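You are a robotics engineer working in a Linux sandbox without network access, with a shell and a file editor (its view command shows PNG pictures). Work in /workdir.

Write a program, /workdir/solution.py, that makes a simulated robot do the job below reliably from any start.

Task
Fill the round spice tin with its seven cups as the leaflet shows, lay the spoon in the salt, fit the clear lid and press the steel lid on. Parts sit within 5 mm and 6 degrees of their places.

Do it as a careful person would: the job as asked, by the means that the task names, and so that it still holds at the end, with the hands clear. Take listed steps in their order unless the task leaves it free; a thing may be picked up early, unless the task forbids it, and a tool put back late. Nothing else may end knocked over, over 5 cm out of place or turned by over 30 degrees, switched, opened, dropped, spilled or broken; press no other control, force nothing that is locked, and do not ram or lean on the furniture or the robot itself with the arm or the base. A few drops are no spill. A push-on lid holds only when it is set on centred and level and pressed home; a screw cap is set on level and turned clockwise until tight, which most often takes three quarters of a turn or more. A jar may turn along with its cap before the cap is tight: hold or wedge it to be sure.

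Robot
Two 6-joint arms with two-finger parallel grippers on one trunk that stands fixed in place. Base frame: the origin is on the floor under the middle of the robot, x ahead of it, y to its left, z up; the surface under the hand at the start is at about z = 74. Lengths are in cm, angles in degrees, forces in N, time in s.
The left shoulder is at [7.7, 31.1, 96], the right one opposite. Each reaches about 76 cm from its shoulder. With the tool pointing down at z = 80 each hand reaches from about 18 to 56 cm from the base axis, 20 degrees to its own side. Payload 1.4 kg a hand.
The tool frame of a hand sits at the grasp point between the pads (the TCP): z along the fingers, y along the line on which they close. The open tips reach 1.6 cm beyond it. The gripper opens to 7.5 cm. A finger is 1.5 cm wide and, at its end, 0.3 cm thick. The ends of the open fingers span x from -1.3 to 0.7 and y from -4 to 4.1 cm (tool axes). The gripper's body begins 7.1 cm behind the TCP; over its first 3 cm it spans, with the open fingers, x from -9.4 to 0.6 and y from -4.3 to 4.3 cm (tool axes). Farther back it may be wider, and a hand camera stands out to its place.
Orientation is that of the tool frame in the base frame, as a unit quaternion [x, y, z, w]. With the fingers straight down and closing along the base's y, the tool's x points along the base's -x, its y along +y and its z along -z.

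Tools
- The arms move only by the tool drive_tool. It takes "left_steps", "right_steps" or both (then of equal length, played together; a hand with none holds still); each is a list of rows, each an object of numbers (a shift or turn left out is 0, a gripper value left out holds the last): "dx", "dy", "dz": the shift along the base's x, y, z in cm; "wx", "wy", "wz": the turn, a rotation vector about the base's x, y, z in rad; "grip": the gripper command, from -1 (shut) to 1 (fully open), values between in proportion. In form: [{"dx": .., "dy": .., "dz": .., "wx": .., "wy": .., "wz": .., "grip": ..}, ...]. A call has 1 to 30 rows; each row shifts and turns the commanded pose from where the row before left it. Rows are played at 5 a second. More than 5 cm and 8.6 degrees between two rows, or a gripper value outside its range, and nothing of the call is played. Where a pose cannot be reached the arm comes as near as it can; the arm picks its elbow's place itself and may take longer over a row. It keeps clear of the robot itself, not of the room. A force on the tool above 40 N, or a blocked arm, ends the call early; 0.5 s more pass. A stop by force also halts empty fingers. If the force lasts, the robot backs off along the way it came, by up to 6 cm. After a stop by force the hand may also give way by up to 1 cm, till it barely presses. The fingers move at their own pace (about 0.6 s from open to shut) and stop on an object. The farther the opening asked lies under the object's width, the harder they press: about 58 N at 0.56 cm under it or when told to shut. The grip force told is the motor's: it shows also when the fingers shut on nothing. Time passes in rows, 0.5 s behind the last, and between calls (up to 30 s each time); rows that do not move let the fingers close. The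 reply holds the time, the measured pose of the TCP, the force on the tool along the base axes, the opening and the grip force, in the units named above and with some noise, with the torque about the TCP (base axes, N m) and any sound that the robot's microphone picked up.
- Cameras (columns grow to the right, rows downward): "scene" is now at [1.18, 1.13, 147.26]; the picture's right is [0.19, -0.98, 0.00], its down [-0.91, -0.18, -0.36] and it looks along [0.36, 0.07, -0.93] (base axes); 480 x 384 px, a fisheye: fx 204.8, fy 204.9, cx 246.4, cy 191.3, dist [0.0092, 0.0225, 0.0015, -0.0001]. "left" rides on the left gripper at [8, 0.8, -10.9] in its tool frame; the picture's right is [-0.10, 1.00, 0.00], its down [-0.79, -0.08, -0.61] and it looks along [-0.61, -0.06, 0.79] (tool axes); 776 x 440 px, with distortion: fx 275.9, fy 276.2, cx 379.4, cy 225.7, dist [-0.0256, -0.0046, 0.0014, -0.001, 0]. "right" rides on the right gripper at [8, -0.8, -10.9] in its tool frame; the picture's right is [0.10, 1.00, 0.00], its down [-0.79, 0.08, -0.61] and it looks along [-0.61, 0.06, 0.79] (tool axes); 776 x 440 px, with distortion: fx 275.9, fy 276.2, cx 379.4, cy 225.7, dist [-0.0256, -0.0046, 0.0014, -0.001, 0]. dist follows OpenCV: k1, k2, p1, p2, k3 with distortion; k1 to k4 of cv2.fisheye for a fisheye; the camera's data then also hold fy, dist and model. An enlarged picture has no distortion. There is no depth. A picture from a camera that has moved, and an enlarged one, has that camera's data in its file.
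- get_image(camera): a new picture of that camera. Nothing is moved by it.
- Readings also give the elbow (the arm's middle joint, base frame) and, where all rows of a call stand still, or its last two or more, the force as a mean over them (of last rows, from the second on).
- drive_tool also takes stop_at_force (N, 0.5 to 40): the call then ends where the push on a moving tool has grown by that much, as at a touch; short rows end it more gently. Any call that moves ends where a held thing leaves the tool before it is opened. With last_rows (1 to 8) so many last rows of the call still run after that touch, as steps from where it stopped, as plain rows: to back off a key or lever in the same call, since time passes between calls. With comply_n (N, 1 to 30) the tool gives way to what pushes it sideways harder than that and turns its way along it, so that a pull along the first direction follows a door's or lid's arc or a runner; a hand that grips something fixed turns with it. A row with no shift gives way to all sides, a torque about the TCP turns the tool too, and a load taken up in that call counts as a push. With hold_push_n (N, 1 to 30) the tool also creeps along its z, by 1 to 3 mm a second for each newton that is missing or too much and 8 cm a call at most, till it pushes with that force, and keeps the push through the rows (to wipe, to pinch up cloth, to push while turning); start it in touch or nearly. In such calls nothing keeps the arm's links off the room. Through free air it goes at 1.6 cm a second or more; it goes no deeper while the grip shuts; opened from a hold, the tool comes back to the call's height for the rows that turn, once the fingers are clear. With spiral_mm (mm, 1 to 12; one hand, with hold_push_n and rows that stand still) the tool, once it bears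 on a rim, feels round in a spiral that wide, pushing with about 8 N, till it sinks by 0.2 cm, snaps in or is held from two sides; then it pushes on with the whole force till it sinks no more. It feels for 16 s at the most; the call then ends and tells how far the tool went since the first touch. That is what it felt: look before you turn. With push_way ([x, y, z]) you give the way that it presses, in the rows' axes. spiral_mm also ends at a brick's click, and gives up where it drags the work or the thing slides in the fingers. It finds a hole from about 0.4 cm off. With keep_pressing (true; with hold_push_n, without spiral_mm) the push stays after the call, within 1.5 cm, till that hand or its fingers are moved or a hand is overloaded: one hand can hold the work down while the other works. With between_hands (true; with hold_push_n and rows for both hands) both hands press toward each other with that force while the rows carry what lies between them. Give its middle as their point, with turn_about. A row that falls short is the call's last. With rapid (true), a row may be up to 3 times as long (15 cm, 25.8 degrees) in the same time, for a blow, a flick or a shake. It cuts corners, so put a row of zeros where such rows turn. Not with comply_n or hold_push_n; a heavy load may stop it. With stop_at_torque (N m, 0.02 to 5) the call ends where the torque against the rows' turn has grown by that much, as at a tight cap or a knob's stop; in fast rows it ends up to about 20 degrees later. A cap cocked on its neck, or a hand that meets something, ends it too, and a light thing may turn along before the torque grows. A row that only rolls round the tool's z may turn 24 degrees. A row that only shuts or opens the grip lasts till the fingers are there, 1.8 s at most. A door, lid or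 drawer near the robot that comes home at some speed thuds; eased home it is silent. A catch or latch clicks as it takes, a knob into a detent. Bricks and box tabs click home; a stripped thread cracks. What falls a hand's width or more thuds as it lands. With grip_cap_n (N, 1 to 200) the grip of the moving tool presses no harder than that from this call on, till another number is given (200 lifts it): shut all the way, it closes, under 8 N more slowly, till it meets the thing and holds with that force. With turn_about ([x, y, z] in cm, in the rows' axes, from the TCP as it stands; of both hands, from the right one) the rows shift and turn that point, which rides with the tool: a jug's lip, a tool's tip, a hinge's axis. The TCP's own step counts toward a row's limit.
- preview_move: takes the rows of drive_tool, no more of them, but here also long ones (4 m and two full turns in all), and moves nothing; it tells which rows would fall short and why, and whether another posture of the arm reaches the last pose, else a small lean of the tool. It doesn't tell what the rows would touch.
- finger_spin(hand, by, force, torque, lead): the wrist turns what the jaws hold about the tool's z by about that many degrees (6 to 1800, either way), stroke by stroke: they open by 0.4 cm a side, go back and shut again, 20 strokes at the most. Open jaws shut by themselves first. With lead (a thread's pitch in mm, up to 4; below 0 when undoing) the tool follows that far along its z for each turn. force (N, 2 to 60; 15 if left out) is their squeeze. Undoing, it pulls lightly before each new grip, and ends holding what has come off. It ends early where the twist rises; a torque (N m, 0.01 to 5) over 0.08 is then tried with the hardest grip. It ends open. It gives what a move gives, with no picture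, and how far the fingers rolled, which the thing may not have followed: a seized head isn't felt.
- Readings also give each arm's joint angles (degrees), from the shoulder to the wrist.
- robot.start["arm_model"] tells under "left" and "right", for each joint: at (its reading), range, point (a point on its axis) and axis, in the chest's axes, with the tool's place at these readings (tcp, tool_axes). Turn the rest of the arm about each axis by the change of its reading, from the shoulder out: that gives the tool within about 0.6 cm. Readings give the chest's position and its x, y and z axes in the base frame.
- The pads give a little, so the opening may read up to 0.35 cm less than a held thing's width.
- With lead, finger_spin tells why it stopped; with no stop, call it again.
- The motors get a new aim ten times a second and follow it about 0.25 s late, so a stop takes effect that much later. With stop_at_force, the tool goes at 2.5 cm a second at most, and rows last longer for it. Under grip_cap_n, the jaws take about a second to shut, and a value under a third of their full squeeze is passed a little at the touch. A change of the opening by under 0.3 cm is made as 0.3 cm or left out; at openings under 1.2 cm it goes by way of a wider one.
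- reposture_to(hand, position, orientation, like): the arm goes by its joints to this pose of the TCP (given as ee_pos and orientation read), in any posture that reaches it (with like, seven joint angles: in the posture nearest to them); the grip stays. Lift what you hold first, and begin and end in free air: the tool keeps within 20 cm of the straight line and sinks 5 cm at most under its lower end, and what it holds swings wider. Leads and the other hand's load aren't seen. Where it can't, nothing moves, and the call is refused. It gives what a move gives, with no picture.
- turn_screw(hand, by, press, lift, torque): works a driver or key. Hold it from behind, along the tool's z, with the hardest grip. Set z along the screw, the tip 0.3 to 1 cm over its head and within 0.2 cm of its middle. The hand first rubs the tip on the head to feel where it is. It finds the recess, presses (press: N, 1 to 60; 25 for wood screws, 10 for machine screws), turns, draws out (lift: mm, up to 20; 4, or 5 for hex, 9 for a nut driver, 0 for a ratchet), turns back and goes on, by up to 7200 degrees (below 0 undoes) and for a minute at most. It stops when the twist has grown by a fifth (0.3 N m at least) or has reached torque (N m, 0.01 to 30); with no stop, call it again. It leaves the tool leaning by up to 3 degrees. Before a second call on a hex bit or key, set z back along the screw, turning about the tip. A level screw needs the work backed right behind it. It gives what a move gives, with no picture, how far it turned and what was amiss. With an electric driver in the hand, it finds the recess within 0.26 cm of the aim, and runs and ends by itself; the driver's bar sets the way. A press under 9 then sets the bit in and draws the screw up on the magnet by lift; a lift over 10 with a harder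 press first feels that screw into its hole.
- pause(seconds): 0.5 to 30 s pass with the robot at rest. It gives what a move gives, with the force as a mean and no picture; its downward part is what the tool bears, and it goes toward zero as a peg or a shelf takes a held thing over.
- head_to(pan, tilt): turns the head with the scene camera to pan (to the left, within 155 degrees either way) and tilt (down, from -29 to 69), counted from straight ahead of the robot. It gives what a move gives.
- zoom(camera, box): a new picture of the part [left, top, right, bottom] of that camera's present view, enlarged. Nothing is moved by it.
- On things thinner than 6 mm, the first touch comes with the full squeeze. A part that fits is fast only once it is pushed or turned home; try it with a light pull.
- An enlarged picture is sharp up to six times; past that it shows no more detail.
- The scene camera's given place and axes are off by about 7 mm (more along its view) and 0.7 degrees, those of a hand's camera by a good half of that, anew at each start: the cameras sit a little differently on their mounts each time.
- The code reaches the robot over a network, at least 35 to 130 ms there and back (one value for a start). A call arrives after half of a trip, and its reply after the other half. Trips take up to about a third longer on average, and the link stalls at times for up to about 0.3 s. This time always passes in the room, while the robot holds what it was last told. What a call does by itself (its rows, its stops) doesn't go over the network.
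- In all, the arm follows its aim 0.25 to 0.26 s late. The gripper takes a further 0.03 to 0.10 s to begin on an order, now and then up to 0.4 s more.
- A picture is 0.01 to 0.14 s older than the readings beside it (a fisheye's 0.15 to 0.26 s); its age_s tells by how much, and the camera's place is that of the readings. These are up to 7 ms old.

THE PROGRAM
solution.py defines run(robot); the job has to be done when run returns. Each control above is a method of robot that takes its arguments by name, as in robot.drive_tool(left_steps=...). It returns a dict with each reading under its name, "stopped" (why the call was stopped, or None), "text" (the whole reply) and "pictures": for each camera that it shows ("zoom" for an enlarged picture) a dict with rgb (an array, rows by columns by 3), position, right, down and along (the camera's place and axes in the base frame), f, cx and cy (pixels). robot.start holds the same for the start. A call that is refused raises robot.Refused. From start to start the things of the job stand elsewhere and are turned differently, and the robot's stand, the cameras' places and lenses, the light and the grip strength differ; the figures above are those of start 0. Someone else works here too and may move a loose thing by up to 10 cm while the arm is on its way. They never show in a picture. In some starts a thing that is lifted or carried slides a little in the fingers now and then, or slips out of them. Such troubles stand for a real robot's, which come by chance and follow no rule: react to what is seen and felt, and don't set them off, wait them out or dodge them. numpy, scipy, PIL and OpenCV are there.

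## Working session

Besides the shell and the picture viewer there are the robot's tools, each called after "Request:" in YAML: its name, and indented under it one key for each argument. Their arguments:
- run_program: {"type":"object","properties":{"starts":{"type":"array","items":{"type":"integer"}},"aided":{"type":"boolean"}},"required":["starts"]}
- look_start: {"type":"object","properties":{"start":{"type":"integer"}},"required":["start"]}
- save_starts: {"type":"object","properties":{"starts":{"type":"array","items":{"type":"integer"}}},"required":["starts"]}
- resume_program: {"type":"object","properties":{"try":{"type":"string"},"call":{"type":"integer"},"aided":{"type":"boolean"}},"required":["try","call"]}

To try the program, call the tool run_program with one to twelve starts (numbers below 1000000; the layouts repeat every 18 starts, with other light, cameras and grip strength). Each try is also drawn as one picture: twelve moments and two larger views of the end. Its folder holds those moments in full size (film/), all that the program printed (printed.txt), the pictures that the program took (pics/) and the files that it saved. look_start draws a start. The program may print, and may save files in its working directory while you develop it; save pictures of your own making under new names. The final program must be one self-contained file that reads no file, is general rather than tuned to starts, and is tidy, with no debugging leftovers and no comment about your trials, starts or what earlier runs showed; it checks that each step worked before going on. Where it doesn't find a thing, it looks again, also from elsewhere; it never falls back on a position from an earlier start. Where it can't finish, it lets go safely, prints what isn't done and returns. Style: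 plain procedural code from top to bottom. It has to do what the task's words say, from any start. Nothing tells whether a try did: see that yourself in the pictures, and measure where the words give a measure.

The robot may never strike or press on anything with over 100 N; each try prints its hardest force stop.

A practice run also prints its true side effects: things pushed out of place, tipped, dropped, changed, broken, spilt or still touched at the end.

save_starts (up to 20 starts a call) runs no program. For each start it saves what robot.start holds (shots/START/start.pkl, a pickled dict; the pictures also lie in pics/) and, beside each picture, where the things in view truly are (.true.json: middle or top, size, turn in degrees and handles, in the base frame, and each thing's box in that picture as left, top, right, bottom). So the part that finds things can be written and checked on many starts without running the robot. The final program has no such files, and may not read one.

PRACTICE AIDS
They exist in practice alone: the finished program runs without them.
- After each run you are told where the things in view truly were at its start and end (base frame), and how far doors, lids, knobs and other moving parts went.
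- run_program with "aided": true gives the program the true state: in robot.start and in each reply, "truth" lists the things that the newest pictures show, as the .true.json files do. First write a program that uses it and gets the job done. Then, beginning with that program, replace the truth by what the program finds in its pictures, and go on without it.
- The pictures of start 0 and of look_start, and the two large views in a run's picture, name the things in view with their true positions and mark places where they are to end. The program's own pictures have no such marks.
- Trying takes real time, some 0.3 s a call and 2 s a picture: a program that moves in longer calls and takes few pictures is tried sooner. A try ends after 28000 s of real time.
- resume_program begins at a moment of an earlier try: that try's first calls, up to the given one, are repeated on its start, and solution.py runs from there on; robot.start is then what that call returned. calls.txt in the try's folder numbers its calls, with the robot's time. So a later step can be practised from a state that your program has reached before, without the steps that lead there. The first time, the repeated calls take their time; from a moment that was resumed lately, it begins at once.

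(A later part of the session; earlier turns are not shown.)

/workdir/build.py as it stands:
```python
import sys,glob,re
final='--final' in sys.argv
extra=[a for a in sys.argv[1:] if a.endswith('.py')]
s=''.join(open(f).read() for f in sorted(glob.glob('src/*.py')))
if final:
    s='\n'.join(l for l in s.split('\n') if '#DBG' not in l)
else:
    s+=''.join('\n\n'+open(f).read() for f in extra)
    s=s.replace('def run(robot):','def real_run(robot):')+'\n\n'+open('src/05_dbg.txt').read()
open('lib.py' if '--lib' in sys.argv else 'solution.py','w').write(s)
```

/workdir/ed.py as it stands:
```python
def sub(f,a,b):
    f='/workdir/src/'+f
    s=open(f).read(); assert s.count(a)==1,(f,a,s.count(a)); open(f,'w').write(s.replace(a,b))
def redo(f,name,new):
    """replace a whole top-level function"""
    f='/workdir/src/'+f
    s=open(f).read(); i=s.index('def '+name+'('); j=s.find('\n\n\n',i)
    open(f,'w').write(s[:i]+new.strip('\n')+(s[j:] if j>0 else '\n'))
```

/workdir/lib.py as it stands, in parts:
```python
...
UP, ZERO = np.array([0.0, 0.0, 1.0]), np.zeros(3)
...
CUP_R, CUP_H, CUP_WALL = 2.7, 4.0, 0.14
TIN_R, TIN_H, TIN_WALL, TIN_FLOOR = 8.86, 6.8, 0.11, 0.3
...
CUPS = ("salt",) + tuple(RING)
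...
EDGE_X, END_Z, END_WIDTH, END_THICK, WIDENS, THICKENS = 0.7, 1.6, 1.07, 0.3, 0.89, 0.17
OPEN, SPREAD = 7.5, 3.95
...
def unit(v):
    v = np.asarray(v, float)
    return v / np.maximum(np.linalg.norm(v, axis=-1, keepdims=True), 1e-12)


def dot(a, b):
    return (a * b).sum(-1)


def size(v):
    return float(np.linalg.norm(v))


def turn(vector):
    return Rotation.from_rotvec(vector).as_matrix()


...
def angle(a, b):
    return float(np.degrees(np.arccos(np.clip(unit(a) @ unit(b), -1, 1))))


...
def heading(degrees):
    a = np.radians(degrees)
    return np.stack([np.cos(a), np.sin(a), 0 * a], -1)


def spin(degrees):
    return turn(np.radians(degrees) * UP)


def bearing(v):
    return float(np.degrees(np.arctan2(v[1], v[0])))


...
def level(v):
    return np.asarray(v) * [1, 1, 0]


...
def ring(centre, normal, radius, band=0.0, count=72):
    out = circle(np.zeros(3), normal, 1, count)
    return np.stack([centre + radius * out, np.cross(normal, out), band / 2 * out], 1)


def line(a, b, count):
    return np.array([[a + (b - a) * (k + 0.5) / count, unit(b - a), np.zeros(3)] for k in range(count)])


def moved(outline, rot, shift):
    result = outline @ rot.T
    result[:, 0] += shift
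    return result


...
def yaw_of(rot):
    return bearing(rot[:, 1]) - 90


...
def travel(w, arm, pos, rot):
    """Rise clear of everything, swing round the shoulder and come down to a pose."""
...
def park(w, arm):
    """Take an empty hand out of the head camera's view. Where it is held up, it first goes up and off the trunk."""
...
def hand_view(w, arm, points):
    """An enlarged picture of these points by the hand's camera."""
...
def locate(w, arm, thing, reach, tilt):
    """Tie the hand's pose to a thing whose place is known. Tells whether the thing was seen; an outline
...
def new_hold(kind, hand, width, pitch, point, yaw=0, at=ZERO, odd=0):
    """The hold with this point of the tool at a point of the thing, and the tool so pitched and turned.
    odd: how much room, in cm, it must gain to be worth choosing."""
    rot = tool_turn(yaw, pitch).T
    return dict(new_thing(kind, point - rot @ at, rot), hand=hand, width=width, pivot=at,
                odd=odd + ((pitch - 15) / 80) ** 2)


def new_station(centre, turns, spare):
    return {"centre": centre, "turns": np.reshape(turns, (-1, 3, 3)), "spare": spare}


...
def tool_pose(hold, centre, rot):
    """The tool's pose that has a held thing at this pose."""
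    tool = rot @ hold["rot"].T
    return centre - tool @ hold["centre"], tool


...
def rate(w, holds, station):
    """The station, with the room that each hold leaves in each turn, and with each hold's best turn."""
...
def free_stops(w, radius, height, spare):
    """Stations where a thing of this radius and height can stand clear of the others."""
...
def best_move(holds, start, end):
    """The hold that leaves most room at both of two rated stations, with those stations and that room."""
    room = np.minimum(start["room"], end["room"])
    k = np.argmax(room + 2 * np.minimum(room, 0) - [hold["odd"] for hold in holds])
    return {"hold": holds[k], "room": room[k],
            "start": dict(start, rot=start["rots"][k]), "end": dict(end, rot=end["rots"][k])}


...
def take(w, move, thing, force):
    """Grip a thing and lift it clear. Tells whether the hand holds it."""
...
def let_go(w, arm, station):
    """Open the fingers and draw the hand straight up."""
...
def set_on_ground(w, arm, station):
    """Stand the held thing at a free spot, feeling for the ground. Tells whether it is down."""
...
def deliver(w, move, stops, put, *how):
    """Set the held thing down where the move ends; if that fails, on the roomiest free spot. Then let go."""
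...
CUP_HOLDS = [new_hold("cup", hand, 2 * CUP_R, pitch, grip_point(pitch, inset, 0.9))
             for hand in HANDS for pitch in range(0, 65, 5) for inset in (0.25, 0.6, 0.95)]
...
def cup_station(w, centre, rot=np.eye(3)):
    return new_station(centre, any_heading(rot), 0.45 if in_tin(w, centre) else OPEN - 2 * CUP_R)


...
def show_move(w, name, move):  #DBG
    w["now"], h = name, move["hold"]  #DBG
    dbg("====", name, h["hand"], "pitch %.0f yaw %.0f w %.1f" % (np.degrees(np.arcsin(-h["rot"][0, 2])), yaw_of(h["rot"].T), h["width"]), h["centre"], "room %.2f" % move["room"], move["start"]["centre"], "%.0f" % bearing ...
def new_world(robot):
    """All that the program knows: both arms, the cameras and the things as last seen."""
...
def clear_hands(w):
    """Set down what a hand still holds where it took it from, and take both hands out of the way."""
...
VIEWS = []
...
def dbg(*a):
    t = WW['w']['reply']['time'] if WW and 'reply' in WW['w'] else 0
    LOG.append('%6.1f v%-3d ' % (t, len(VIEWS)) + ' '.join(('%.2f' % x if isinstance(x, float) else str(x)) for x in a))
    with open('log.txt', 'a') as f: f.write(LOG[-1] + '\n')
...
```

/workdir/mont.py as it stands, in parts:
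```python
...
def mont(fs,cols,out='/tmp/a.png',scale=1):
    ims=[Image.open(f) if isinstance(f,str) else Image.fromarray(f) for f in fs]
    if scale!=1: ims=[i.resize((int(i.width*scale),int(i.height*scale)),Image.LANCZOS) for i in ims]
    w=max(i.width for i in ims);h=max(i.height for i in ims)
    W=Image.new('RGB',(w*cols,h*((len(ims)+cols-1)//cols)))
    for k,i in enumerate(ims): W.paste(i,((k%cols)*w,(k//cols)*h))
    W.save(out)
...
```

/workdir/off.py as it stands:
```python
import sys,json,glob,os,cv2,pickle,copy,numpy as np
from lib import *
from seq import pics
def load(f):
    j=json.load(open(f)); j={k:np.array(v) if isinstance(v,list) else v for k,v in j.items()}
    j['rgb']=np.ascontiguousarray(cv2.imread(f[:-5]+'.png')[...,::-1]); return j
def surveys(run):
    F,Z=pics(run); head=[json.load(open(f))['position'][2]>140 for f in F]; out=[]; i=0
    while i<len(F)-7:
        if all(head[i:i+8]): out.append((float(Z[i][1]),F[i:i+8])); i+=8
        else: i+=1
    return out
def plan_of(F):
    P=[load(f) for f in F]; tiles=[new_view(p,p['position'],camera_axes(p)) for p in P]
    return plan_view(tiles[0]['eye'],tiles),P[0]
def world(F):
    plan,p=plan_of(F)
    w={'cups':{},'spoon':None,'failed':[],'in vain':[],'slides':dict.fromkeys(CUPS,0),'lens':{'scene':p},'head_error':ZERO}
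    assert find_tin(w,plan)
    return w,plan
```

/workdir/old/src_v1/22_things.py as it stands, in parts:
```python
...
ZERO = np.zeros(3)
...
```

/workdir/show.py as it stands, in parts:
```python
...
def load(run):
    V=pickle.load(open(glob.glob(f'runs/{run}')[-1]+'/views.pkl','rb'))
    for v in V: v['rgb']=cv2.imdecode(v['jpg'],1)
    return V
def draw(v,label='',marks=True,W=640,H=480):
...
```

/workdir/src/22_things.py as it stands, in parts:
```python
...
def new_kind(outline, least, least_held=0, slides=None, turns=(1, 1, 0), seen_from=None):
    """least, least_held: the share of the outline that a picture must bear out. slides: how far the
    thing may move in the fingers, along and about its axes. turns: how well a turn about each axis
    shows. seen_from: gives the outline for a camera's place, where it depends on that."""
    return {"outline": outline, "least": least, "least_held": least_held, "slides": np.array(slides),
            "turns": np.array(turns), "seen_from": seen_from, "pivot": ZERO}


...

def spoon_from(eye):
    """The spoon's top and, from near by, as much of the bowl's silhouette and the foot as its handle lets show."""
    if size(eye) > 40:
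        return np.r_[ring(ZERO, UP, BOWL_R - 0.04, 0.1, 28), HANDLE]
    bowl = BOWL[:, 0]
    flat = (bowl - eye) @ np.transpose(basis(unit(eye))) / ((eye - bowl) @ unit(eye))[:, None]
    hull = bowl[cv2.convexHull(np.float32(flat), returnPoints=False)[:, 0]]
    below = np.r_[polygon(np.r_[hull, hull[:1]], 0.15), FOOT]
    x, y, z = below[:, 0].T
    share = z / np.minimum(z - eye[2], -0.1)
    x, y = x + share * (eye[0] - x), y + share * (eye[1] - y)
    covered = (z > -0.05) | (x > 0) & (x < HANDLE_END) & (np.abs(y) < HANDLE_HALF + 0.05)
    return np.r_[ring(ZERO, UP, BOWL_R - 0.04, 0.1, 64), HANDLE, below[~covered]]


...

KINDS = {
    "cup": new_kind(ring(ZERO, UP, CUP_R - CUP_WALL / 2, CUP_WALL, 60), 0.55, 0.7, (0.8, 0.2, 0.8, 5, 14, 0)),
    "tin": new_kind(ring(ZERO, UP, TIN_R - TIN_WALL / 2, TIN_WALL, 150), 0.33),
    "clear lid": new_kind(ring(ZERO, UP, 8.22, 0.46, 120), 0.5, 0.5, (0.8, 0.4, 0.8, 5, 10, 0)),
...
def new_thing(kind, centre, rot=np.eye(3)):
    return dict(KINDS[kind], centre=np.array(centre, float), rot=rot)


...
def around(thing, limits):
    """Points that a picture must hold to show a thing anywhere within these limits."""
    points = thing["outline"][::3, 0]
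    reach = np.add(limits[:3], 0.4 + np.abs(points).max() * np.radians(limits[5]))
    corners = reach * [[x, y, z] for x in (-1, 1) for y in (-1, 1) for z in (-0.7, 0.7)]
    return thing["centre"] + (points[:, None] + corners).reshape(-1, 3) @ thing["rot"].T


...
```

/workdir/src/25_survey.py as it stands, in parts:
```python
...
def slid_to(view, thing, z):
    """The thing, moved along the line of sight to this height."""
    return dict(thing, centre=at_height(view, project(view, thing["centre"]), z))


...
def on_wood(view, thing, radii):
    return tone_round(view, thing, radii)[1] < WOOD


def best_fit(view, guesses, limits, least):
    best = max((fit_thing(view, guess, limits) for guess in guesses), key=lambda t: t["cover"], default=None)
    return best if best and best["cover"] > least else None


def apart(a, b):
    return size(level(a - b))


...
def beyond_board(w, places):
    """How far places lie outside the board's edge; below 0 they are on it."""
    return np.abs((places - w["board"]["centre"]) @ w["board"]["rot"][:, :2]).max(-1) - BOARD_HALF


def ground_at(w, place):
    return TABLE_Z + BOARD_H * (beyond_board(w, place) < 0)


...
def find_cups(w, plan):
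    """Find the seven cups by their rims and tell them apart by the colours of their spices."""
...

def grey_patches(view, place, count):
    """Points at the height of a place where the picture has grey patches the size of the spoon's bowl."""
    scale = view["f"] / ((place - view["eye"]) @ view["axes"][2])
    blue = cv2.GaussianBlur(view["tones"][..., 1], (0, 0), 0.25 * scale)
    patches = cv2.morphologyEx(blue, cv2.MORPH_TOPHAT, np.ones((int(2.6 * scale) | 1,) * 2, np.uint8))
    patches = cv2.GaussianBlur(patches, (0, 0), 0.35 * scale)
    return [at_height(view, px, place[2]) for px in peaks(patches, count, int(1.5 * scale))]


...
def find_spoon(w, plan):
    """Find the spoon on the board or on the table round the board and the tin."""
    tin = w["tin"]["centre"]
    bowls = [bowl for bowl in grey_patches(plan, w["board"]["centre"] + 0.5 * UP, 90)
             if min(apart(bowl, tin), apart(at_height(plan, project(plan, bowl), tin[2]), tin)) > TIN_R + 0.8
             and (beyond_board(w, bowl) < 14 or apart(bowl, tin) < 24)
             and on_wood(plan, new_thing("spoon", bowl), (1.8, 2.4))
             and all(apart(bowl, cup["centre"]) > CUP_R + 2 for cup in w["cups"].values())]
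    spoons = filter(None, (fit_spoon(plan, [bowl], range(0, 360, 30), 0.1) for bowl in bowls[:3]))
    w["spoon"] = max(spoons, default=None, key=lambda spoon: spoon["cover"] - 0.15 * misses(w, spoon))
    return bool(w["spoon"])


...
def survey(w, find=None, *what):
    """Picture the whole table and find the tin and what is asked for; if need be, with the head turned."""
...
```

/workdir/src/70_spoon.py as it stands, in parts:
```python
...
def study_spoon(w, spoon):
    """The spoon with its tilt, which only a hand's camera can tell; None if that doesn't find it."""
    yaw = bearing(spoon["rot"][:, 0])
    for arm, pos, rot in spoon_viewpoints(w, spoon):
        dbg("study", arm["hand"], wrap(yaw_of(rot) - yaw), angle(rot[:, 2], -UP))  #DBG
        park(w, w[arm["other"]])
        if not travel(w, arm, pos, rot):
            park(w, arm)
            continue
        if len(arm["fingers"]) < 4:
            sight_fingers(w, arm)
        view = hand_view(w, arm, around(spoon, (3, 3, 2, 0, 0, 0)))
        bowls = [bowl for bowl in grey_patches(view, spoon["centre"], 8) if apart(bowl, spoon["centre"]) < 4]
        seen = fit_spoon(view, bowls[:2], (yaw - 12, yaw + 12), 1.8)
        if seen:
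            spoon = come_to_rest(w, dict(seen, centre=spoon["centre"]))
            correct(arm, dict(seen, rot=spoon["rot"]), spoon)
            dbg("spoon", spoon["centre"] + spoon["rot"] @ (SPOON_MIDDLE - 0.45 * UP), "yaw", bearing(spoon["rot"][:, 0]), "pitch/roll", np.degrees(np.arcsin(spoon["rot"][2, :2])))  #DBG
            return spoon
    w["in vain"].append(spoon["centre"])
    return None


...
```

View /tmp/a.png

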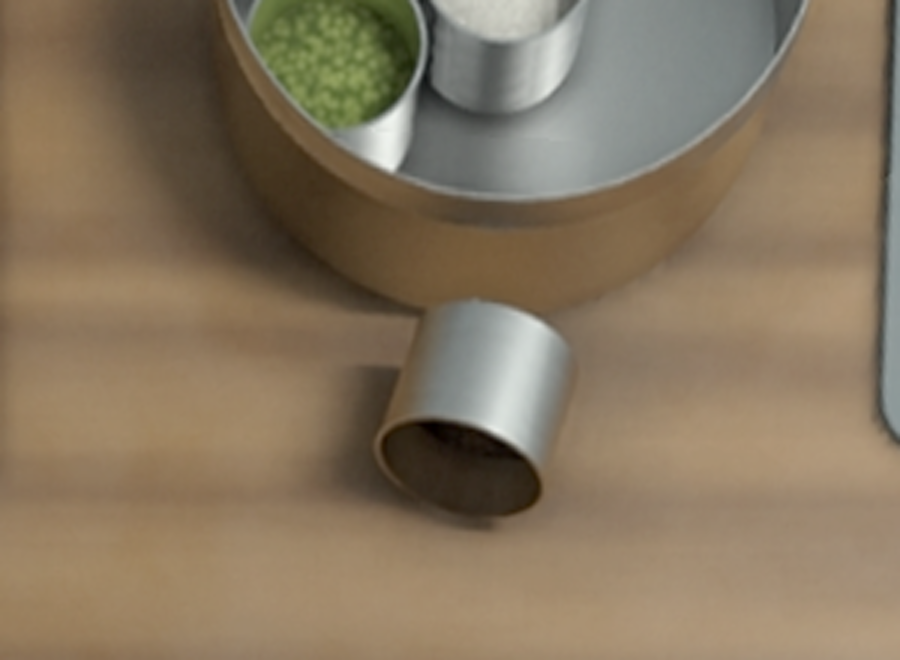

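```bash
cd /workdir && cp -r src old/src_v19 && python3 - <<'EOF'
from ed import *
sub('22_things.py','''KINDS = {
''','''def lying_cup_from(eye):
    """The silhouette of a cup on its side, with the whole of an end that faces the camera."""
    eye, bottom = (eye - LYING_RIM) @ ON_SIDE, -CUP_H * UP
    ends = [end[(dot(level(end[:, 0]), eye) > CUP_R ** 2) | facing] for end, facing in
            ((ring(ZERO, UP, CUP_R), eye[2] > 0), (ring(bottom, UP, CUP_R), eye[2] < -CUP_H))]
    aside = np.degrees(np.arccos(min(CUP_R / size(level(eye)), 1)))
    sides = [line(side, side + bottom, 16) for side in CUP_R * heading(bearing(eye) + np.array([-aside, aside]))]
    return moved(np.concatenate(ends + sides), ON_SIDE, LYING_RIM)


KINDS = {
''')
sub('22_things.py','''    "tin": new_kind(''','''    "lying cup": new_kind(lying_cup_from(20 * UP), 0.45, 0.5, (0.8, 0.2, 0.8, 0, 14, 5), (0, 0.4, 1), lying_cup_from),
    "tin": new_kind(''')
sub('22_things.py','''

def spoon_from(eye):''','''ON_SIDE, LYING_RIM = turn([0, np.pi / 2, 0]), np.array([CUP_H / 2, 0, -CUP_R])


def spoon_from(eye):''')
sub('25_survey.py','''def grey_patches(view, place, count):
    """Points at the height of a place where the picture has grey patches the size of the spoon's bowl."""
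    scale = view["f"] / ((place - view["eye"]) @ view["axes"][2])
''','''def grey_patches(view, place, radius, count):
    """Points at the height of a place where the picture has grey patches of about this radius."""
    scale = radius * view["f"] / ((place - view["eye"]) @ view["axes"][2])
''')
sub('25_survey.py','grey_patches(plan, w["board"]["centre"] + 0.5 * UP, 90)','grey_patches(plan, w["board"]["centre"] + 0.5 * UP, 1, 90)')
sub('70_spoon.py','grey_patches(view, spoon["centre"], 8)','grey_patches(view, spoon["centre"], 1, 8)')
EOF
cat > src/65_lying.py <<'EOF'


# ---------------------------------------------------------------- a cup that has fallen on its side
# Its x axis points out of its opening.

LYING_HOLDS = [new_hold("lying cup", hand, 2 * CUP_R, pitch, (END_Z - 1) * UP, yaw, np.array([0.4, 0, -CUP_R]))
               for hand in HANDS for yaw in (0, 180) for pitch in range(-35, 50, 5)]
NEARLY_UPRIGHT = np.array([spin(yaw) @ turn([0, -1.13, 0]) for yaw in range(-180, 180, 10)])


def find_lying_cup(w, plan, standing):
    """A cup that lies on the table or the board, away from these standing ones; or None."""
    tin = w["tin"]["centre"]
    tops = [top for top in grey_patches(plan, w["board"]["centre"] + 4.2 * UP, 2.2, 40)
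            if apart(top, tin) > TIN_R + 1.5 and on_wood(plan, new_thing("lying cup", top), (4.5, 5.5))
            and all(apart(top, cup["centre"]) > CUP_R + 1.5 for cup in standing)]
    guesses = [new_thing("lying cup", top + 0.8 * UP, spin(yaw)) for top in tops[:4] for yaw in range(0, 180, 30)]
    cup = best_fit(plan, guesses, (1.2, 1.2, 0.2, 0, 0, 18), 0)
    dbg("lying?", len(tops), *([cup["cover"], cup["centre"], bearing(cup["rot"][:, 0])] if cup else []))  #DBG
    return slid_to(plan, cup, ground_at(w, cup["centre"]) + 2 * CUP_R) if cup and cup["cover"] > 0.6 else None


def study_lying_cup(w, cup):
    """The cup with its opening, which a hand's camera tells from its smooth bottom; None if that doesn't find it."""
    looks = [hold for hold in LYING_HOLDS if 0.1 < hold["rot"][2, 0] * -1 < 0.55 and hold["rot"][1, 1] < 0]
    station = rate(w, looks, new_station(cup["centre"] + 5 * UP, [cup["rot"], spin(180) @ cup["rot"]], 2))
    move = best_move(looks, station, station)
    arm, cup = w[move["hold"]["hand"]], dict(cup, rot=move["start"]["rot"])
    pos, rot = tool_pose(move["hold"], station["centre"], cup["rot"])
    dbg("study", arm["hand"], move["room"], yaw_of(rot), angle(rot[:, 2], -UP), bearing(rot[:, 2]))  #DBG
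    if not (travel(w, arm, pos, rot) and locate(w, arm, cup, 3.5, 9)):
        return None
    end = new_thing("cup", cup["centre"] + cup["rot"] @ LYING_RIM, cup["rot"] @ ON_SIDE)
    view = hand_view(w, arm, around(end, (0.5, 0.5, 0.5, 0, 0, 0)))
    VIEWS[-1]["end"], VIEWS[-1]["open"] = (end["centre"], end["rot"]), cup["rot"][:, 0] @ w["cheat"]  #DBG
    dbg("END VIEW", VIEWS[-1]["open"])  #DBG
    return cup if cup["rot"][:, 0] @ w["cheat"] > 0 else dict(cup, rot=spin(180) @ cup["rot"])


def stand_up(w, cup):
    """Take a lying cup across its middle and set it down so nearly upright that it settles on its bottom."""
    cup = study_lying_cup(w, cup)
    if not cup:
        return
    start = rate(w, LYING_HOLDS, new_station(cup["centre"], cup["rot"], OPEN - 2 * CUP_R))
    stops = [rate(w, LYING_HOLDS, dict(stop, turns=NEARLY_UPRIGHT)) for stop in free_stops(w, CUP_R + 2, 4.1, 2)]
    move = max((best_move(LYING_HOLDS, start, stop) for stop in stops), key=lambda move: move["room"])
    show_move(w, w["now"], move)  #DBG
    if take(w, move, cup, 20):
        deliver(w, move, stops, set_on_ground)
    else:
        let_go(w, w[move["hold"]["hand"]], start)
EOF
cat > x15.py <<'EOF'
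def lay_down(w, name, rng):
    cup = w["cups"].pop(name)
    holds = [h for h in CUP_HOLDS if 39 < np.degrees(np.arcsin(-h["rot"][0, 2])) < 51]
    start = rate(w, holds, cup_station(w, cup["centre"], cup["rot"]))
    stops = free_stops(w, CUP_R + 2, 0, 2)
    best = None
    for k in range(40):
        stop = stops[rng.integers(len(stops))]
        if k < 25 and beyond_board(w, stop["centre"]) < 0 and rng.random() < 0.8: continue
        rot = spin(rng.uniform(-180, 180)) @ turn([0, 1.3, 0])
        end = rate(w, holds, dict(new_station(stop["centre"] + 3.7 * UP + 2 * level(rot[:, 2]), rot, 2)))
        move = best_move(holds, start, end)
        if best is None or move["room"] > best["room"]: best = move
        if move["room"] > 0.1: break
    if best["room"] < 0: return False
    move = best
    show_move(w, name + " cup", move)
    w["cups"][name] = cup
    taken = take(w, move, cup, 20)
    del w["cups"][name]
    arm = w[move["hold"]["hand"]]
    if taken:
        set_on_ground(w, arm, move["end"])
    let_go(w, arm, move["end"])
    w["cheat"] = unit(level(move["end"]["rot"][:, 2]))
    return taken

def run(robot):
    w = new_world(robot)
    rng = np.random.default_rng(int(abs(w["left"]["pos"][1]) * 100))
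    for name in rng.permutation(CUPS)[:5]:
        if not survey(w, lambda w, plan: find_cups(w, plan) and find_spoon(w, plan)): break
        others = {n: c for n, c in w["cups"].items() if n != name}
        if not lay_down(w, name, rng): continue
        def find(w, plan):
            find_cups(w, plan)
            w["cups"] = others
            w["lying"] = find_lying_cup(w, plan, others.values())
            return True
        survey(w, find)
        T = {t["name"]: t for t in robot.get_image(camera="scene")["truth"]}.get(name + " cup")
        dbg("TRUE LYING", T and (T["centre"], T["tilt"], T["yaw"]), bearing(w["cheat"]))
        if not w["lying"]: break
        stand_up(w, w["lying"])
        T = {t["name"]: t for t in robot.get_image(camera="scene")["truth"]}.get(name + " cup")
        dbg("TRUE AFTER", T and (T["centre"], T["tilt"], T["yaw"]))
    clear_hands(w)
EOF
python3 build.py x15.py && python3 build.py --lib && python3 - <<'EOF'
from off import *
import time, lib
lib.dbg=lambda *a: print(*a)
S=surveys('074_start90141')
for k in (-7,-3,-1,-9):
    w,plan=world(S[k][1])
    find_cups(w,plan)
    t=time.time()
    c=find_lying_cup(w,plan,[c for c in w['cups'].values() if apart(c['centre'],np.array([37.7,-7.5,0]))>4])
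    print(time.time()-t, c and c['centre'])
print([(h['hand'],np.round(tool_pose(h,ZERO,np.eye(3))[1][:,2],2)) for h in LYING_HOLDS if 0.1 < h["rot"][2, 0] * -1 < 0.55 and h["rot"][1, 1] < 0])
EOF
```

```text
cups [0.12 0.1  0.08 0.13 0.53 0.11 0.07] [4 3 0 2 7 5 1] [0.63 0.74 0.91 0.88 0.45 0.76 0.74] [0.09 0.04 0.03]
   standing 0.63 0.63 1 [-0.08 -0.02 -2.5 ]
   standing 0.74 0.86 2 [-2.78  5.15 -2.5 ]
   standing 0.91 0.89 1 [ 2.9   5.16 -2.5 ]
   standing 0.88 0.82 2 [ 5.76 -0.06 -2.5 ]
lying? 14 0.5494036674499512 [37.04 -7.8  79.7 ] 169.57809570575247
2.5164730548858643 None
cups [0.12 0.1  0.09 0.14 0.49 0.11 0.07] [4 3 0 2 7 5 1] [0.61 0.77 0.94 0.87 0.49 0.8  0.74] [0.08 0.03 0.02]
   standing 0.61 0.61 1 [-0.06 -0.03 -2.5 ]
   standing 0.77 0.86 5 [-2.79  5.14 -2.5 ]
   standing 0.94 0.91 1 [ 2.89  5.15 -2.5 ]
   standing 0.87 0.81 3 [ 5.75 -0.08 -2.5 ]
lying? 14 0.5969861745834351 [37.   -7.83 79.75] 169.9905615048947
2.490067481994629 None
cups [0.11 0.11 0.09 0.14 0.54 0.11 0.05] [4 3 1 2 7 5 0] [0.61 0.8  0.94 0.86 0.44 0.83 0.76] [0.09 0.03 0.02]
   standing 0.61 0.59 1 [-0.03  0.   -2.5 ]
   standing 0.80 0.84 5 [-2.76  5.17 -2.5 ]
   standing 0.94 0.92 0 [ 2.91  5.17 -2.5 ]
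   standing 0.86 0.79 3 [ 5.79 -0.04 -2.5 ]
lying? 16 0.6366502642631531 [81.53 41.54 79.72] 68.1120487764173
2.4343087673187256 [81.9  41.74 79.4 ]
cups [0.15 0.14 0.08 0.17 0.03 0.11 0.09] [6 4 0 3 1 5 2] [0.64 0.75 0.9  0.87 0.92 0.76 0.75] [0.06 0.03 0.02]
   standing 0.64 0.64 1 [-0.09 -0.03 -2.5 ]
   standing 0.75 0.86 2 [-2.8   5.15 -2.5 ]
   standing 0.90 0.89 1 [ 2.88  5.15 -2.5 ]
   standing 0.87 0.81 2 [ 5.75 -0.07 -2.5 ]
lying? 13 0.6934041380882263 [81.79 41.23 79.73] 66.6409051332361
2.3461029529571533 [82.17 41.42 79.4 ]
[('left', array([-0.17,  0.  , -0.98])), ('left', array([-0.26,  0.  , -0.97])), ('left', array([-0.34,  0.  , -0.94])), ('left', array([-0.42,  0.  , -0.91])), ('left', array([-0.5 ,  0.  , -0.87])), ('right', array([-0.17,  0.  , -0.98])), ('right', array([-0.26,  0.  , -0.97])), ('right', array([-0.34,  0.  , -0.94])), ('right', array([-0.42,  0.  , -0.91])), ('right', array([-0.5 ,  0.  , -0.87]))]
```

```bash
cd /workdir && python3 - <<'EOF'
from ed import *
sub('65_lying.py','''    guesses = [new_thing("lying cup", top + 0.8''','''    tops = [top for top in tops if "near" not in w or apart(top, w["near"]) < 6]  #DBG
    guesses = [new_thing("lying cup", top + 0.8''')
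sub('65_lying.py','cup["cover"] > 0.6','cup["cover"] > 0.4')
s=open('x15.py').read()
s=s.replace('''        survey(w, find)
        T = {t["name"]: t for t in robot.get_image(camera="scene")["truth"]}.get(name + " cup")
''','''        for hand in HANDS: park(w, w[hand])
        T = {t["name"]: t for t in robot.get_image(camera="scene")["truth"]}.get(name + " cup")
        if not T: break
        w["near"] = np.array(T["centre"])
        if T["tilt"] < 45: continue
        survey(w, find)
        VIEWS[-1]["lying"] = (T, w["cheat"], name)
''')
open('x15.py','w').write(s)
EOF
python3 build.py x15.py
```

```text
(no output)
```

Request:
run_program:
  starts: [0,3,7,11]
  aided: true

```text
start 0: the program ran to its end; ended at 738 s after 496 calls; force stops 0; side effects: none; picture: runs/078_start0/film.png
truly, at the start (base frame, cm): round spice tin middle [43.5, -12.0, 77.4], turned -90.0 degrees; salt cup middle [27.2, 22.9, 76.8], turned -97.0 degrees; turmeric cup middle [37.8, 16.3, 76.8], turned 177.0 degrees; chilli cup middle [59.4, 26.2, 76.0], turned -12.0 degrees; fennel cup middle [49.0, 7.5, 76.8], turned -90.0 degrees; mustard cup middle [27.6, 31.8, 76.5], turned 11.0 degrees; coriander cup middle [49.8, 27.8, 76.8], turned -106.0 degrees; cumin cup middle [51.0, 17.7, 76.8], turned 158.0 degrees; little spice spoon middle [27.7, 3.9, 75.2], turned 149.0 degrees; clear inner lid middle [34.7, -56.6, 75.5], turned 24.0 degrees; spice tin lid middle [46.3, -33.1, 76.1], turned 89.0 degrees; square beech board middle [40.0, 16.5, 74.4], turned -90.0 degrees; grey drying mat middle [41.4, -41.5, 74.2], turned -91.0 degrees; spice tin leaflet middle [72.5, -15.3, 87.3], turned -88.0 degrees
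truly, at the end (base frame, cm): round spice tin middle [43.5, -12.0, 77.4], turned -90.0 degrees; salt cup middle [41.5, 6.2, 76.8], turned -31.0 degrees; turmeric cup middle [31.6, 22.4, 76.8], turned -138.0 degrees; chilli cup middle [59.4, 26.2, 76.0], turned -12.0 degrees; fennel cup middle [29.4, -11.4, 76.0], turned 176.0 degrees; mustard cup middle [27.6, 31.9, 76.5], turned 11.0 degrees; coriander cup middle [40.6, 23.9, 76.8], turned 145.0 degrees; cumin cup middle [50.5, 21.9, 76.8], turned -126.0 degrees; little spice spoon middle [27.7, 3.9, 75.2], turned 149.0 degrees; clear inner lid middle [34.7, -56.6, 75.5], turned 24.0 degrees; spice tin lid middle [46.3, -33.1, 76.1], turned 89.0 degrees; grey drying mat middle [41.4, -41.5, 74.2], turned -91.0 degrees

start 3: the program ran to its end; ended at 439 s after 304 calls; force stops 0; side effects: none; picture: runs/078_start3/film.png
truly, at the start (base frame, cm): round spice tin middle [43.5, -2.0, 77.4], turned -90.0 degrees; salt cup middle [40.0, 17.5, 76.8], turned -90.0 degrees; turmeric cup middle [29.5, 27.7, 76.8], turned 2.0 degrees; chilli cup middle [58.4, 36.9, 76.0], turned -141.0 degrees; fennel cup middle [49.0, 17.5, 76.8], turned -90.0 degrees; mustard cup middle [37.0, 41.7, 76.5], turned 172.0 degrees; coriander cup middle [27.6, 42.9, 76.4], turned -69.0 degrees; cumin cup middle [58.4, 24.2, 76.0], turned 138.0 degrees; little spice spoon middle [34.4, 17.5, 75.2], turned -90.0 degrees; clear inner lid middle [37.0, -45.9, 75.5], turned 67.0 degrees; spice tin lid middle [42.9, -24.3, 76.1], turned 86.0 degrees; grey drying mat middle [37.6, -32.5, 74.2], turned -94.0 degrees; square beech board middle [40.0, 26.5, 74.4], turned -90.0 degrees
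truly, at the end (base frame, cm): round spice tin middle [43.5, -2.0, 77.4], turned -90.0 degrees; salt cup middle [39.6, 17.5, 76.8], turned -86.0 degrees; turmeric cup middle [29.5, 27.7, 76.8], turned 2.0 degrees; chilli cup middle [58.4, 36.9, 76.0], turned -141.0 degrees; fennel cup middle [50.1, 28.1, 76.8], turned -22.0 degrees; mustard cup middle [40.3, 29.7, 76.8], turned 12.0 degrees; coriander cup middle [27.4, 8.1, 76.7], turned -26.0 degrees; cumin cup middle [58.4, 24.2, 76.0], turned 138.0 degrees; little spice spoon middle [34.4, 17.5, 75.2], turned -90.0 degrees; clear inner lid middle [37.0, -45.9, 75.5], turned 67.0 degrees; spice tin lid middle [42.9, -24.3, 76.1], turned 86.0 degrees; grey drying mat middle [37.6, -32.5, 74.2], turned -94.0 degrees; square beech board middle [40.0, 26.5, 74.4], turned -90.0 degrees

start 7: the program ran to its end; ended at 303 s after 214 calls; force stops 0; side effects: none; picture: runs/078_start7/film.png
truly, at the start (base frame, cm): round spice tin middle [50.5, -23.7, 77.4], turned -90.0 degrees; salt cup middle [49.9, -0.5, 76.8], turned -90.0 degrees; turmeric cup middle [38.6, 10.7, 76.8], turned -172.0 degrees; chilli cup middle [70.3, 12.7, 76.0], turned -151.0 degrees; fennel cup middle [63.2, 1.5, 76.8], turned -180.0 degrees; mustard cup middle [38.2, 21.1, 76.8], turned -169.0 degrees; coriander cup middle [50.4, 13.0, 76.8], turned -56.0 degrees; cumin cup middle [58.9, 8.4, 76.8], turned -90.0 degrees; little spice spoon middle [43.1, -4.7, 75.2], turned -128.0 degrees; clear inner lid middle [42.0, -71.8, 75.5], turned 174.0 degrees; spice tin lid middle [53.1, -49.2, 76.1], turned 21.0 degrees; grey drying mat middle [52.5, -56.7, 74.2], turned -92.0 degrees
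truly, at the end (base frame, cm): round spice tin middle [50.5, -23.7, 77.4], turned -90.0 degrees; salt cup middle [60.3, 16.2, 76.8], turned 156.0 degrees; turmeric cup middle [38.6, 10.7, 76.8], turned -172.0 degrees; chilli cup middle [63.1, -7.9, 76.7], turned 4.0 degrees; fennel cup middle [63.2, 1.5, 76.8], turned -180.0 degrees; mustard cup middle [38.2, 21.1, 76.8], turned -169.0 degrees; coriander cup middle [50.4, 13.0, 76.8], turned -56.0 degrees; cumin cup middle [58.9, 8.4, 76.8], turned -90.0 degrees; little spice spoon middle [43.1, -4.7, 75.2], turned -128.0 degrees; clear inner lid middle [42.0, -71.8, 75.5], turned 174.0 degrees; spice tin lid middle [53.1, -49.2, 76.1], turned 21.0 degrees; grey drying mat middle [52.5, -56.7, 74.2], turned -92.0 degrees

start 11: the program ran to its end; ended at 363 s after 252 calls; force stops 0; side effects: none; picture: runs/078_start11/film.png
truly, at the start (base frame, cm): round spice tin middle [42.2, -7.8, 77.4], turned -90.0 degrees; salt cup middle [45.1, 13.9, 76.8], turned 178.0 degrees; turmeric cup middle [30.4, 37.0, 76.5], turned 118.0 degrees; chilli cup middle [55.4, 28.9, 76.5], turned 22.0 degrees; fennel cup middle [59.2, 17.0, 76.0], turned -157.0 degrees; mustard cup middle [44.2, 38.4, 76.0], turned 91.0 degrees; coriander cup middle [31.3, 20.5, 76.8], turned -26.0 degrees; cumin cup middle [49.0, 21.5, 76.8], turned -90.0 degrees; little spice spoon middle [32.8, 11.5, 75.2], turned -128.0 degrees; clear inner lid middle [41.3, -52.6, 75.5], turned 168.0 degrees; spice tin lid middle [46.3, -30.6, 76.1], turned 93.0 degrees; square beech board middle [40.0, 21.5, 74.4], turned -90.0 degrees; grey drying mat middle [42.0, -39.3, 74.2], turned -87.0 degrees; spice tin leaflet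 middle [71.9, -12.4, 87.3], turned -94.0 degrees
truly, at the end (base frame, cm): round spice tin middle [42.2, -7.8, 77.4], turned -90.0 degrees; salt cup middle [45.1, 13.9, 76.8], turned 178.0 degrees; turmeric cup middle [41.1, 25.6, 76.8], turned -20.0 degrees; chilli cup middle [55.4, 28.9, 76.5], turned 22.0 degrees; fennel cup middle [25.2, 1.7, 76.0], turned 145.0 degrees; mustard cup middle [44.2, 38.4, 76.0], turned 91.0 degrees; coriander cup middle [31.6, 25.6, 77.5], turned 19.0 degrees; cumin cup middle [49.0, 21.5, 76.8], turned -90.0 degrees; little spice spoon middle [32.8, 11.5, 75.2], turned -128.0 degrees; clear inner lid middle [41.3, -52.6, 75.5], turned 168.0 degrees; spice tin lid middle [46.3, -30.6, 76.1], turned 93.0 degrees; square beech board middle [40.0, 21.5, 74.4], turned -90.0 degrees; grey drying mat middle [42.0, -39.3, 74.2], turned -87.0 degrees
A move was cut short: stopped in row 19 (left hand): the held thing left the tool; the commanded pose is now the measured one
Traceback (most recent call last):
  File "solution.py", line 1947, in run
    real_run(robot)
    ~~~~~~~~^^^^^^^
  File "solution.py", line 1912, in real_run
    stand_up(w, w["lying"])
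    ~~~~~~~~^^^^^^^^^^^^^^^
  File "solution.py", line 1517, in stand_up
    move = max((best_move(LYING_HOLDS, start, stop) for stop in stops), key=lambda move: move["room"])
ValueError: max() iterable argument is empty
```

```bash
cd /workdir && for d in runs/078_start*; do echo == $d; grep -E "====|lying\?|TRUE|study|END VIEW|NOT SEEN|STOPPED|HELD UP|FALLBACK|FAILED" $d/log.txt | cut -c1-190; done; cat show.py mont.py
```

```text
== runs/078_start0
  15.5 v1   ==== coriander cup left pitch 40 yaw 0 w 5.4 [-0.13  0.    0.91] room 0.60 [50.38 27.52 78.8 ] -5 -> [45.19 27.59 78.5 ] 94 STOP
  87.7 v7   lying? 2 0.63 [45.04 26.39 79.7 ] 100.79
  87.7 v7   TRUE LYING ([44.5, 26.5, 77.5], 87, 4.0) 94.46
  87.7 v7   study left 0.60 -79.21 15.00 -79.21
  98.3 v9   END VIEW 0.99
  98.3 v9   ==== coriander cup left pitch 20 yaw -180 w 5.4 [-1.3  0.  -1.8] room 0.60 [44.73 26.19 80.2 ] 101 -> [40.58 25.66 78.9 ] -100 STOP
 147.4 v15  TRUE AFTER ([40.6, 23.9, 76.8], 0, 145.0)
 156.6 v16  ==== fennel cup right pitch 40 yaw 0 w 5.4 [-0.13  0.    0.91] room 0.39 [49.71  7.28 78.8 ] 35 -> [ 27.45 -16.8   77.7 ] -97 STOP
 234.4 v22  lying? 1 0.70 [ 25.62 -15.21  79.86] 83.19
 234.4 v22  TRUE LYING ([25.7, -15.3, 76.6], 89, 173.0) -97.34
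 234.4 v22  study right 0.60 83.19 15.00 83.19
 247.2 v24  END VIEW 1.00
 247.2 v24  ==== fennel cup right pitch 25 yaw -180 w 5.4 [-1.5   0.   -1.68] room 0.43 [ 25.77 -15.31  79.4 ] -97 -> [ 27.68 -10.87  78.1 ] -80 STOP
 293.9 v30  TRUE AFTER ([29.4, -11.4, 76.0], 0, 176.0)
 305.0 v31  ==== salt cup left pitch 50 yaw 0 w 5.4 [-0.94  0.    1.02] room 0.49 [27.78 22.59 78.8 ] -80 -> [41.89  8.16 78.5 ] 52 STOP
 379.0 v37  lying? 3 0.72 [42.83  7.42 79.69] 45.53
 379.0 v37  TRUE LYING ([41.9, 7.6, 77.5], 87, 79.0) 51.60
 379.0 v37  study left 0.60 45.53 15.00 45.53
 392.9 v39  END VIEW -0.99
 392.9 v39  ==== salt cup left pitch -15 yaw 0 w 5.4 [ 1.09  0.   -1.9 ] room 0.59 [42.53  7.36 80.2 ] 46 -> [40.67  6.66 78.9 ] -40 STOP
 438.6 v44  TRUE AFTER ([41.5, 6.2, 76.8], 0, -31.0)
 449.4 v45  ==== turmeric cup left pitch 50 yaw 0 w 5.4 [-0.24  0.    1.02] room 0.60 [38.41 16.06 78.8 ] 20 -> [31.08 14.16 78.5 ] -92 STOP
 524.7 v50  lying? 2 0.64 [31.04 14.9  79.71] 96.60
 524.7 v50  TRUE LYING ([30.8, 15.3, 77.5], 87, 15.0) -91.73
 524.7 v50  study left 0.60 -83.40 15.00 -83.40
 538.1 v52  END VIEW -0.99
 538.1 v52  ==== turmeric cup left pitch -15 yaw 0 w 5.4 [ 1.09  0.   -1.9 ] room 0.60 [30.84 14.79 80.2 ] -83 -> [31.09 20.86 78.9 ] 50 STOP
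 589.8 v58  TRUE AFTER ([31.6, 22.4, 76.8], 0, -138.0)
 599.2 v59  ==== cumin cup left pitch 40 yaw 0 w 5.4 [-0.13  0.    0.91] room 0.60 [51.67 17.47 78.8 ] -15 -> [50.39 13.33 78.5 ] 83 STOP
 669.6 v64  lying? 2 0.60 [50.59 12.42 79.7 ] 81.91
 669.6 v64  TRUE LYING ([49.8, 12.4, 77.5], 87, -176.0) 82.77
 669.6 v64  study left 0.58 -98.09 30.00 -98.09
 681.8 v66  END VIEW 1.00
 681.8 v66  ==== cumin cup left pitch 20 yaw -180 w 5.4 [-1.3  0.  -1.8] room 0.60 [50.24 12.32 80.2 ] 82 -> [50.08 20.93 78.9 ] 70 STOP
 728.2 v72  TRUE AFTER ([50.5, 21.9, 76.8], 0, -126.0)
== runs/078_start11
  20.6 v1   ==== fennel cup left pitch 50 yaw 0 w 5.4 [-0.59  0.    1.02] room 0.60 [57.42 18.1  78.  ] -50 -> [37.37 25.95 78.5 ] -114 STOP
  93.2 v6   lying? 1 0.62 [36.03 29.01 79.76] 65.47
  93.2 v6   TRUE LYING ([37.7, 27.3, 77.4], 89, 155.0) -113.58
  93.2 v6   study left 0.60 65.47 15.00 65.47
 102.8 v8   END VIEW 1.00
 102.8 v8   ==== fennel cup left pitch 25 yaw -180 w 5.4 [-1.5   0.   -1.68] room 0.60 [35.82 28.82 80.2 ] -115 -> [25.07  4.14 78.1 ] -140 STOP
 146.1 v13  TRUE AFTER ([25.2, 1.7, 76.0], 0, 145.0)
 157.8 v14  ==== turmeric cup left pitch 50 yaw 0 w 5.4 [-0.94  0.    1.02] room 0.44 [28.83 39.34 78.4 ] 85 -> [34.82 34.04 78.5 ] 53 STOP
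 222.5 v20  lying? 2 0.72 [34.87 33.95 79.92] 51.24
 222.5 v20  TRUE LYING ([36.4, 32.2, 77.5], 87, 137.0) 53.11
 222.5 v20  study left 0.60 51.24 15.00 51.24
 232.2 v22  END VIEW -1.00
 232.2 v22  ==== turmeric cup left pitch -15 yaw 0 w 5.4 [ 1.09  0.   -1.9 ] room 0.60 [34.74 33.81 80.2 ] 51 -> [38.34 27.69 78.9 ] -50 STOP
 284.8 v29  TRUE AFTER ([41.1, 25.6, 76.8], 0, -20.0)
 292.8 v30  ==== coriander cup left pitch 45 yaw 0 w 5.4 [-0.19  0.    0.96] room 0.60 [29.51 21.99 78.8 ] -85 -> [29.58 26.04 78.5 ] -69 STOP
 337.5 v34  STOPPED stopped in row 19 (left hand): the held thing left the tool; the commanded pose is now the measured one [2.1, -2.1, -1.2] [31.48 24.8  81.7 ] 
 352.5 v35  lying? 1 0.79 [29.85 27.19 79.95] 111.70
 352.5 v35  TRUE LYING ([31.6, 25.6, 77.5], 87, 19.0) -68.64
 352.5 v35  study left 0.60 -68.30 15.00 -68.30
 362.6 v37  END VIEW -1.00
== runs/078_start3
  13.7 v1   ==== mustard cup left pitch 50 yaw 0 w 5.4 [-0.94  0.    1.02] room 0.60 [36.05 42.49 78.4 ] 69 -> [33.95 37.94 78.5 ] 100 STOP
  94.1 v9   lying? 2 0.64 [34.17 37.39 79.68] 97.00
  94.1 v9   TRUE LYING ([34.9, 37.0, 77.5], 87, -170.0) 99.56
  94.1 v9   study left 0.60 -263.00 15.00 97.00
 104.4 v11  END VIEW -1.00
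 104.4 v11  ==== mustard cup left pitch 20 yaw -180 w 5.4 [-1.3  0.  -1.8] room 0.27 [33.94 37.1  80.2 ] 97 -> [39.05 31.31 78.9 ] -90 STOP
 161.3 v16  TRUE AFTER ([40.3, 29.7, 76.8], 0, 12.0)
 169.3 v17  ==== fennel cup left pitch 50 yaw 0 w 5.4 [-0.94  0.    1.02] room 0.56 [48.29 17.67 78.8 ] -15 -> [49.1  18.99 78.5 ] 77 STOP
 248.4 v22  lying? 2 0.56 [48.4  18.23 79.82] 84.95
 248.4 v22  TRUE LYING ([49.0, 18.1, 77.4], 87, -12.0) 76.77
 248.4 v22  study left 0.60 -95.05 20.00 -95.05
 261.6 v24  END VIEW 0.99
 261.6 v24  ==== fennel cup left pitch 35 yaw -180 w 5.4 [-1.88  0.   -1.38] room 0.60 [48.15 18.13 80.2 ] 85 -> [48.6  26.63 78.9 ] 80 STOP
 311.4 v30  TRUE AFTER ([50.1, 28.1, 76.8], 0, -22.0)
 320.8 v31  ==== coriander cup left pitch 40 yaw 0 w 5.4 [-0.13  0.    0.91] room 0.43 [26.69 43.37 78.4 ] 100 -> [26.62  9.38 77.7 ] 78 STOP
 398.7 v37  lying? 2 0.57 [26.5   9.38 79.75] -10.01
 398.7 v37  TRUE LYING ([27.4, 8.1, 76.7], 87, -26.0) 77.93
 398.7 v37  study left 0.36 -10.01 10.00 -10.01
 413.6 v38  NOT SEEN 0.44 [ 1.56 -2.3  -3.15] 15.59
 413.6 v38  TRUE AFTER ([27.4, 8.1, 76.7], 87, -26.0)
 425.6 v39  SURVEY FAILED
 425.6 v40  SURVEY FAILED
 425.6 v41  SURVEY FAILED
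== runs/078_start7
  10.7 v1   ==== salt cup right pitch 40 yaw 0 w 5.4 [-0.13  0.    0.91] room 0.60 [49.66 -0.41 78.8 ] 35 -> [ 35.35 -12.98  77.7 ] 130 STOP
  90.2 v7   lying? 4 0.58 [ 35.83 -13.39  79.7 ] 123.69
  90.2 v7   TRUE LYING ([36.6, -13.5, 76.7], 87, 38.0) 130.21
  90.2 v7   study right 0.60 -56.31 15.00 -56.31
 104.6 v9   END VIEW 0.99
 104.6 v9   ==== salt cup left pitch 20 yaw -180 w 5.4 [-1.3  0.  -1.8] room 0.23 [ 35.97 -13.45  79.4 ] 124 -> [59.21 18.04 78.9 ] -80 STOP
 177.3 v16  TRUE AFTER ([60.3, 16.2, 76.8], 0, 156.0)
 188.1 v17  ==== chilli cup left pitch 45 yaw 0 w 5.4 [-0.54  0.    0.96] room 0.02 [70.13 12.81 78.  ] -15 -> [ 34.72 -14.55  77.7 ] -177 STOP
 259.5 v23  lying? 3 0.62 [62.01 -7.82 79.66] 88.06
 259.5 v23  TRUE LYING ([63.1, -7.9, 76.7], 87, 4.0) -176.57
 259.5 v23  study right -10.32 88.06 30.00 88.06
 273.2 v25  END VIEW 0.09
 273.2 v25  ==== chilli cup right pitch 45 yaw -180 w 5.4 [-2.19  0.   -1.03] room -9.70 [62.23 -7.85 79.4 ] -92 -> [ 36.67 -14.44  78.1 ] -90 STOP
 282.2 v27  TRUE AFTER ([63.1, -7.9, 76.7], 87, 4.0)
 291.9 v28  SURVEY FAILED
 291.9 v29  SURVEY FAILED
 291.9 v30  SURVEY FAILED
import sys,pickle,cv2,numpy as np,glob
from mont import mont
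def load(run):
    V=pickle.load(open(glob.glob(f'runs/{run}')[-1]+'/views.pkl','rb'))
    for v in V: v['rgb']=cv2.imdecode(v['jpg'],1)
    return V
def draw(v,label='',marks=True,W=640,H=480):
    im=(255*(v['rgb']/255.)**0.7).astype(np.uint8); k=min(W/im.shape[1],H/im.shape[0])
    im=cv2.resize(im,None,fx=k,fy=k,interpolation=cv2.INTER_AREA if k<1 else cv2.INTER_CUBIC)
    if marks:
      for px,good in v.get('marks',[]):
        for p,g in zip(px+v['middle'],good):
            if np.abs(p).max()<5000: cv2.circle(im,tuple(np.round((p+.5)*k-.5).astype(int)),1,(0,255,0) if g else (255,0,255),-1)
    cv2.putText(im,label,(4,16),0,0.6,(255,255,0),2)
    return im
if __name__=='__main__':
    V=load(sys.argv[1]); cols=int(sys.argv[2]); W=1560//cols
    ids=[]
    for a in sys.argv[3:]:
        if a=='n': continue
        ids+=list(range(int(a.split('-')[0]),int(a.split('-')[-1])+1))
    mont([draw(V[i-1],f'v{i}','n' not in sys.argv,W,int(W*.7)) for i in ids if i<=len(V)],cols)
import sys
from PIL import Image
def mont(fs,cols,out='/tmp/a.png',scale=1):
    ims=[Image.open(f) if isinstance(f,str) else Image.fromarray(f) for f in fs]
    if scale!=1: ims=[i.resize((int(i.width*scale),int(i.height*scale)),Image.LANCZOS) for i in ims]
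    w=max(i.width for i in ims);h=max(i.height for i in ims)
    W=Image.new('RGB',(w*cols,h*((len(ims)+cols-1)//cols)))
    for k,i in enumerate(ims): W.paste(i,((k%cols)*w,(k//cols)*h))
    W.save(out)
if __name__=='__main__': mont(sys.argv[3:],int(sys.argv[1]),scale=float(sys.argv[2]))
```

```bash
cd /workdir && cat > t70.py <<'EOF'
import glob,sys
from show import *
import lib
from lib import *
ims=[]
for d in sorted(sum([glob.glob(f'runs/{r}_start*') for r in sys.argv[1:]],[])):
    V=load(d[5:]); name=None
    for v in V:
        if 'lying' in v: name=v['lying'][2]
        if 'end' in v: ims.append(draw(v,'%s %s %.0f'%(d[9:],name,v['open']),False,310,230))
mont(ims,5)
EOF
python3 t70.py 078
```

```text
(no output)
```

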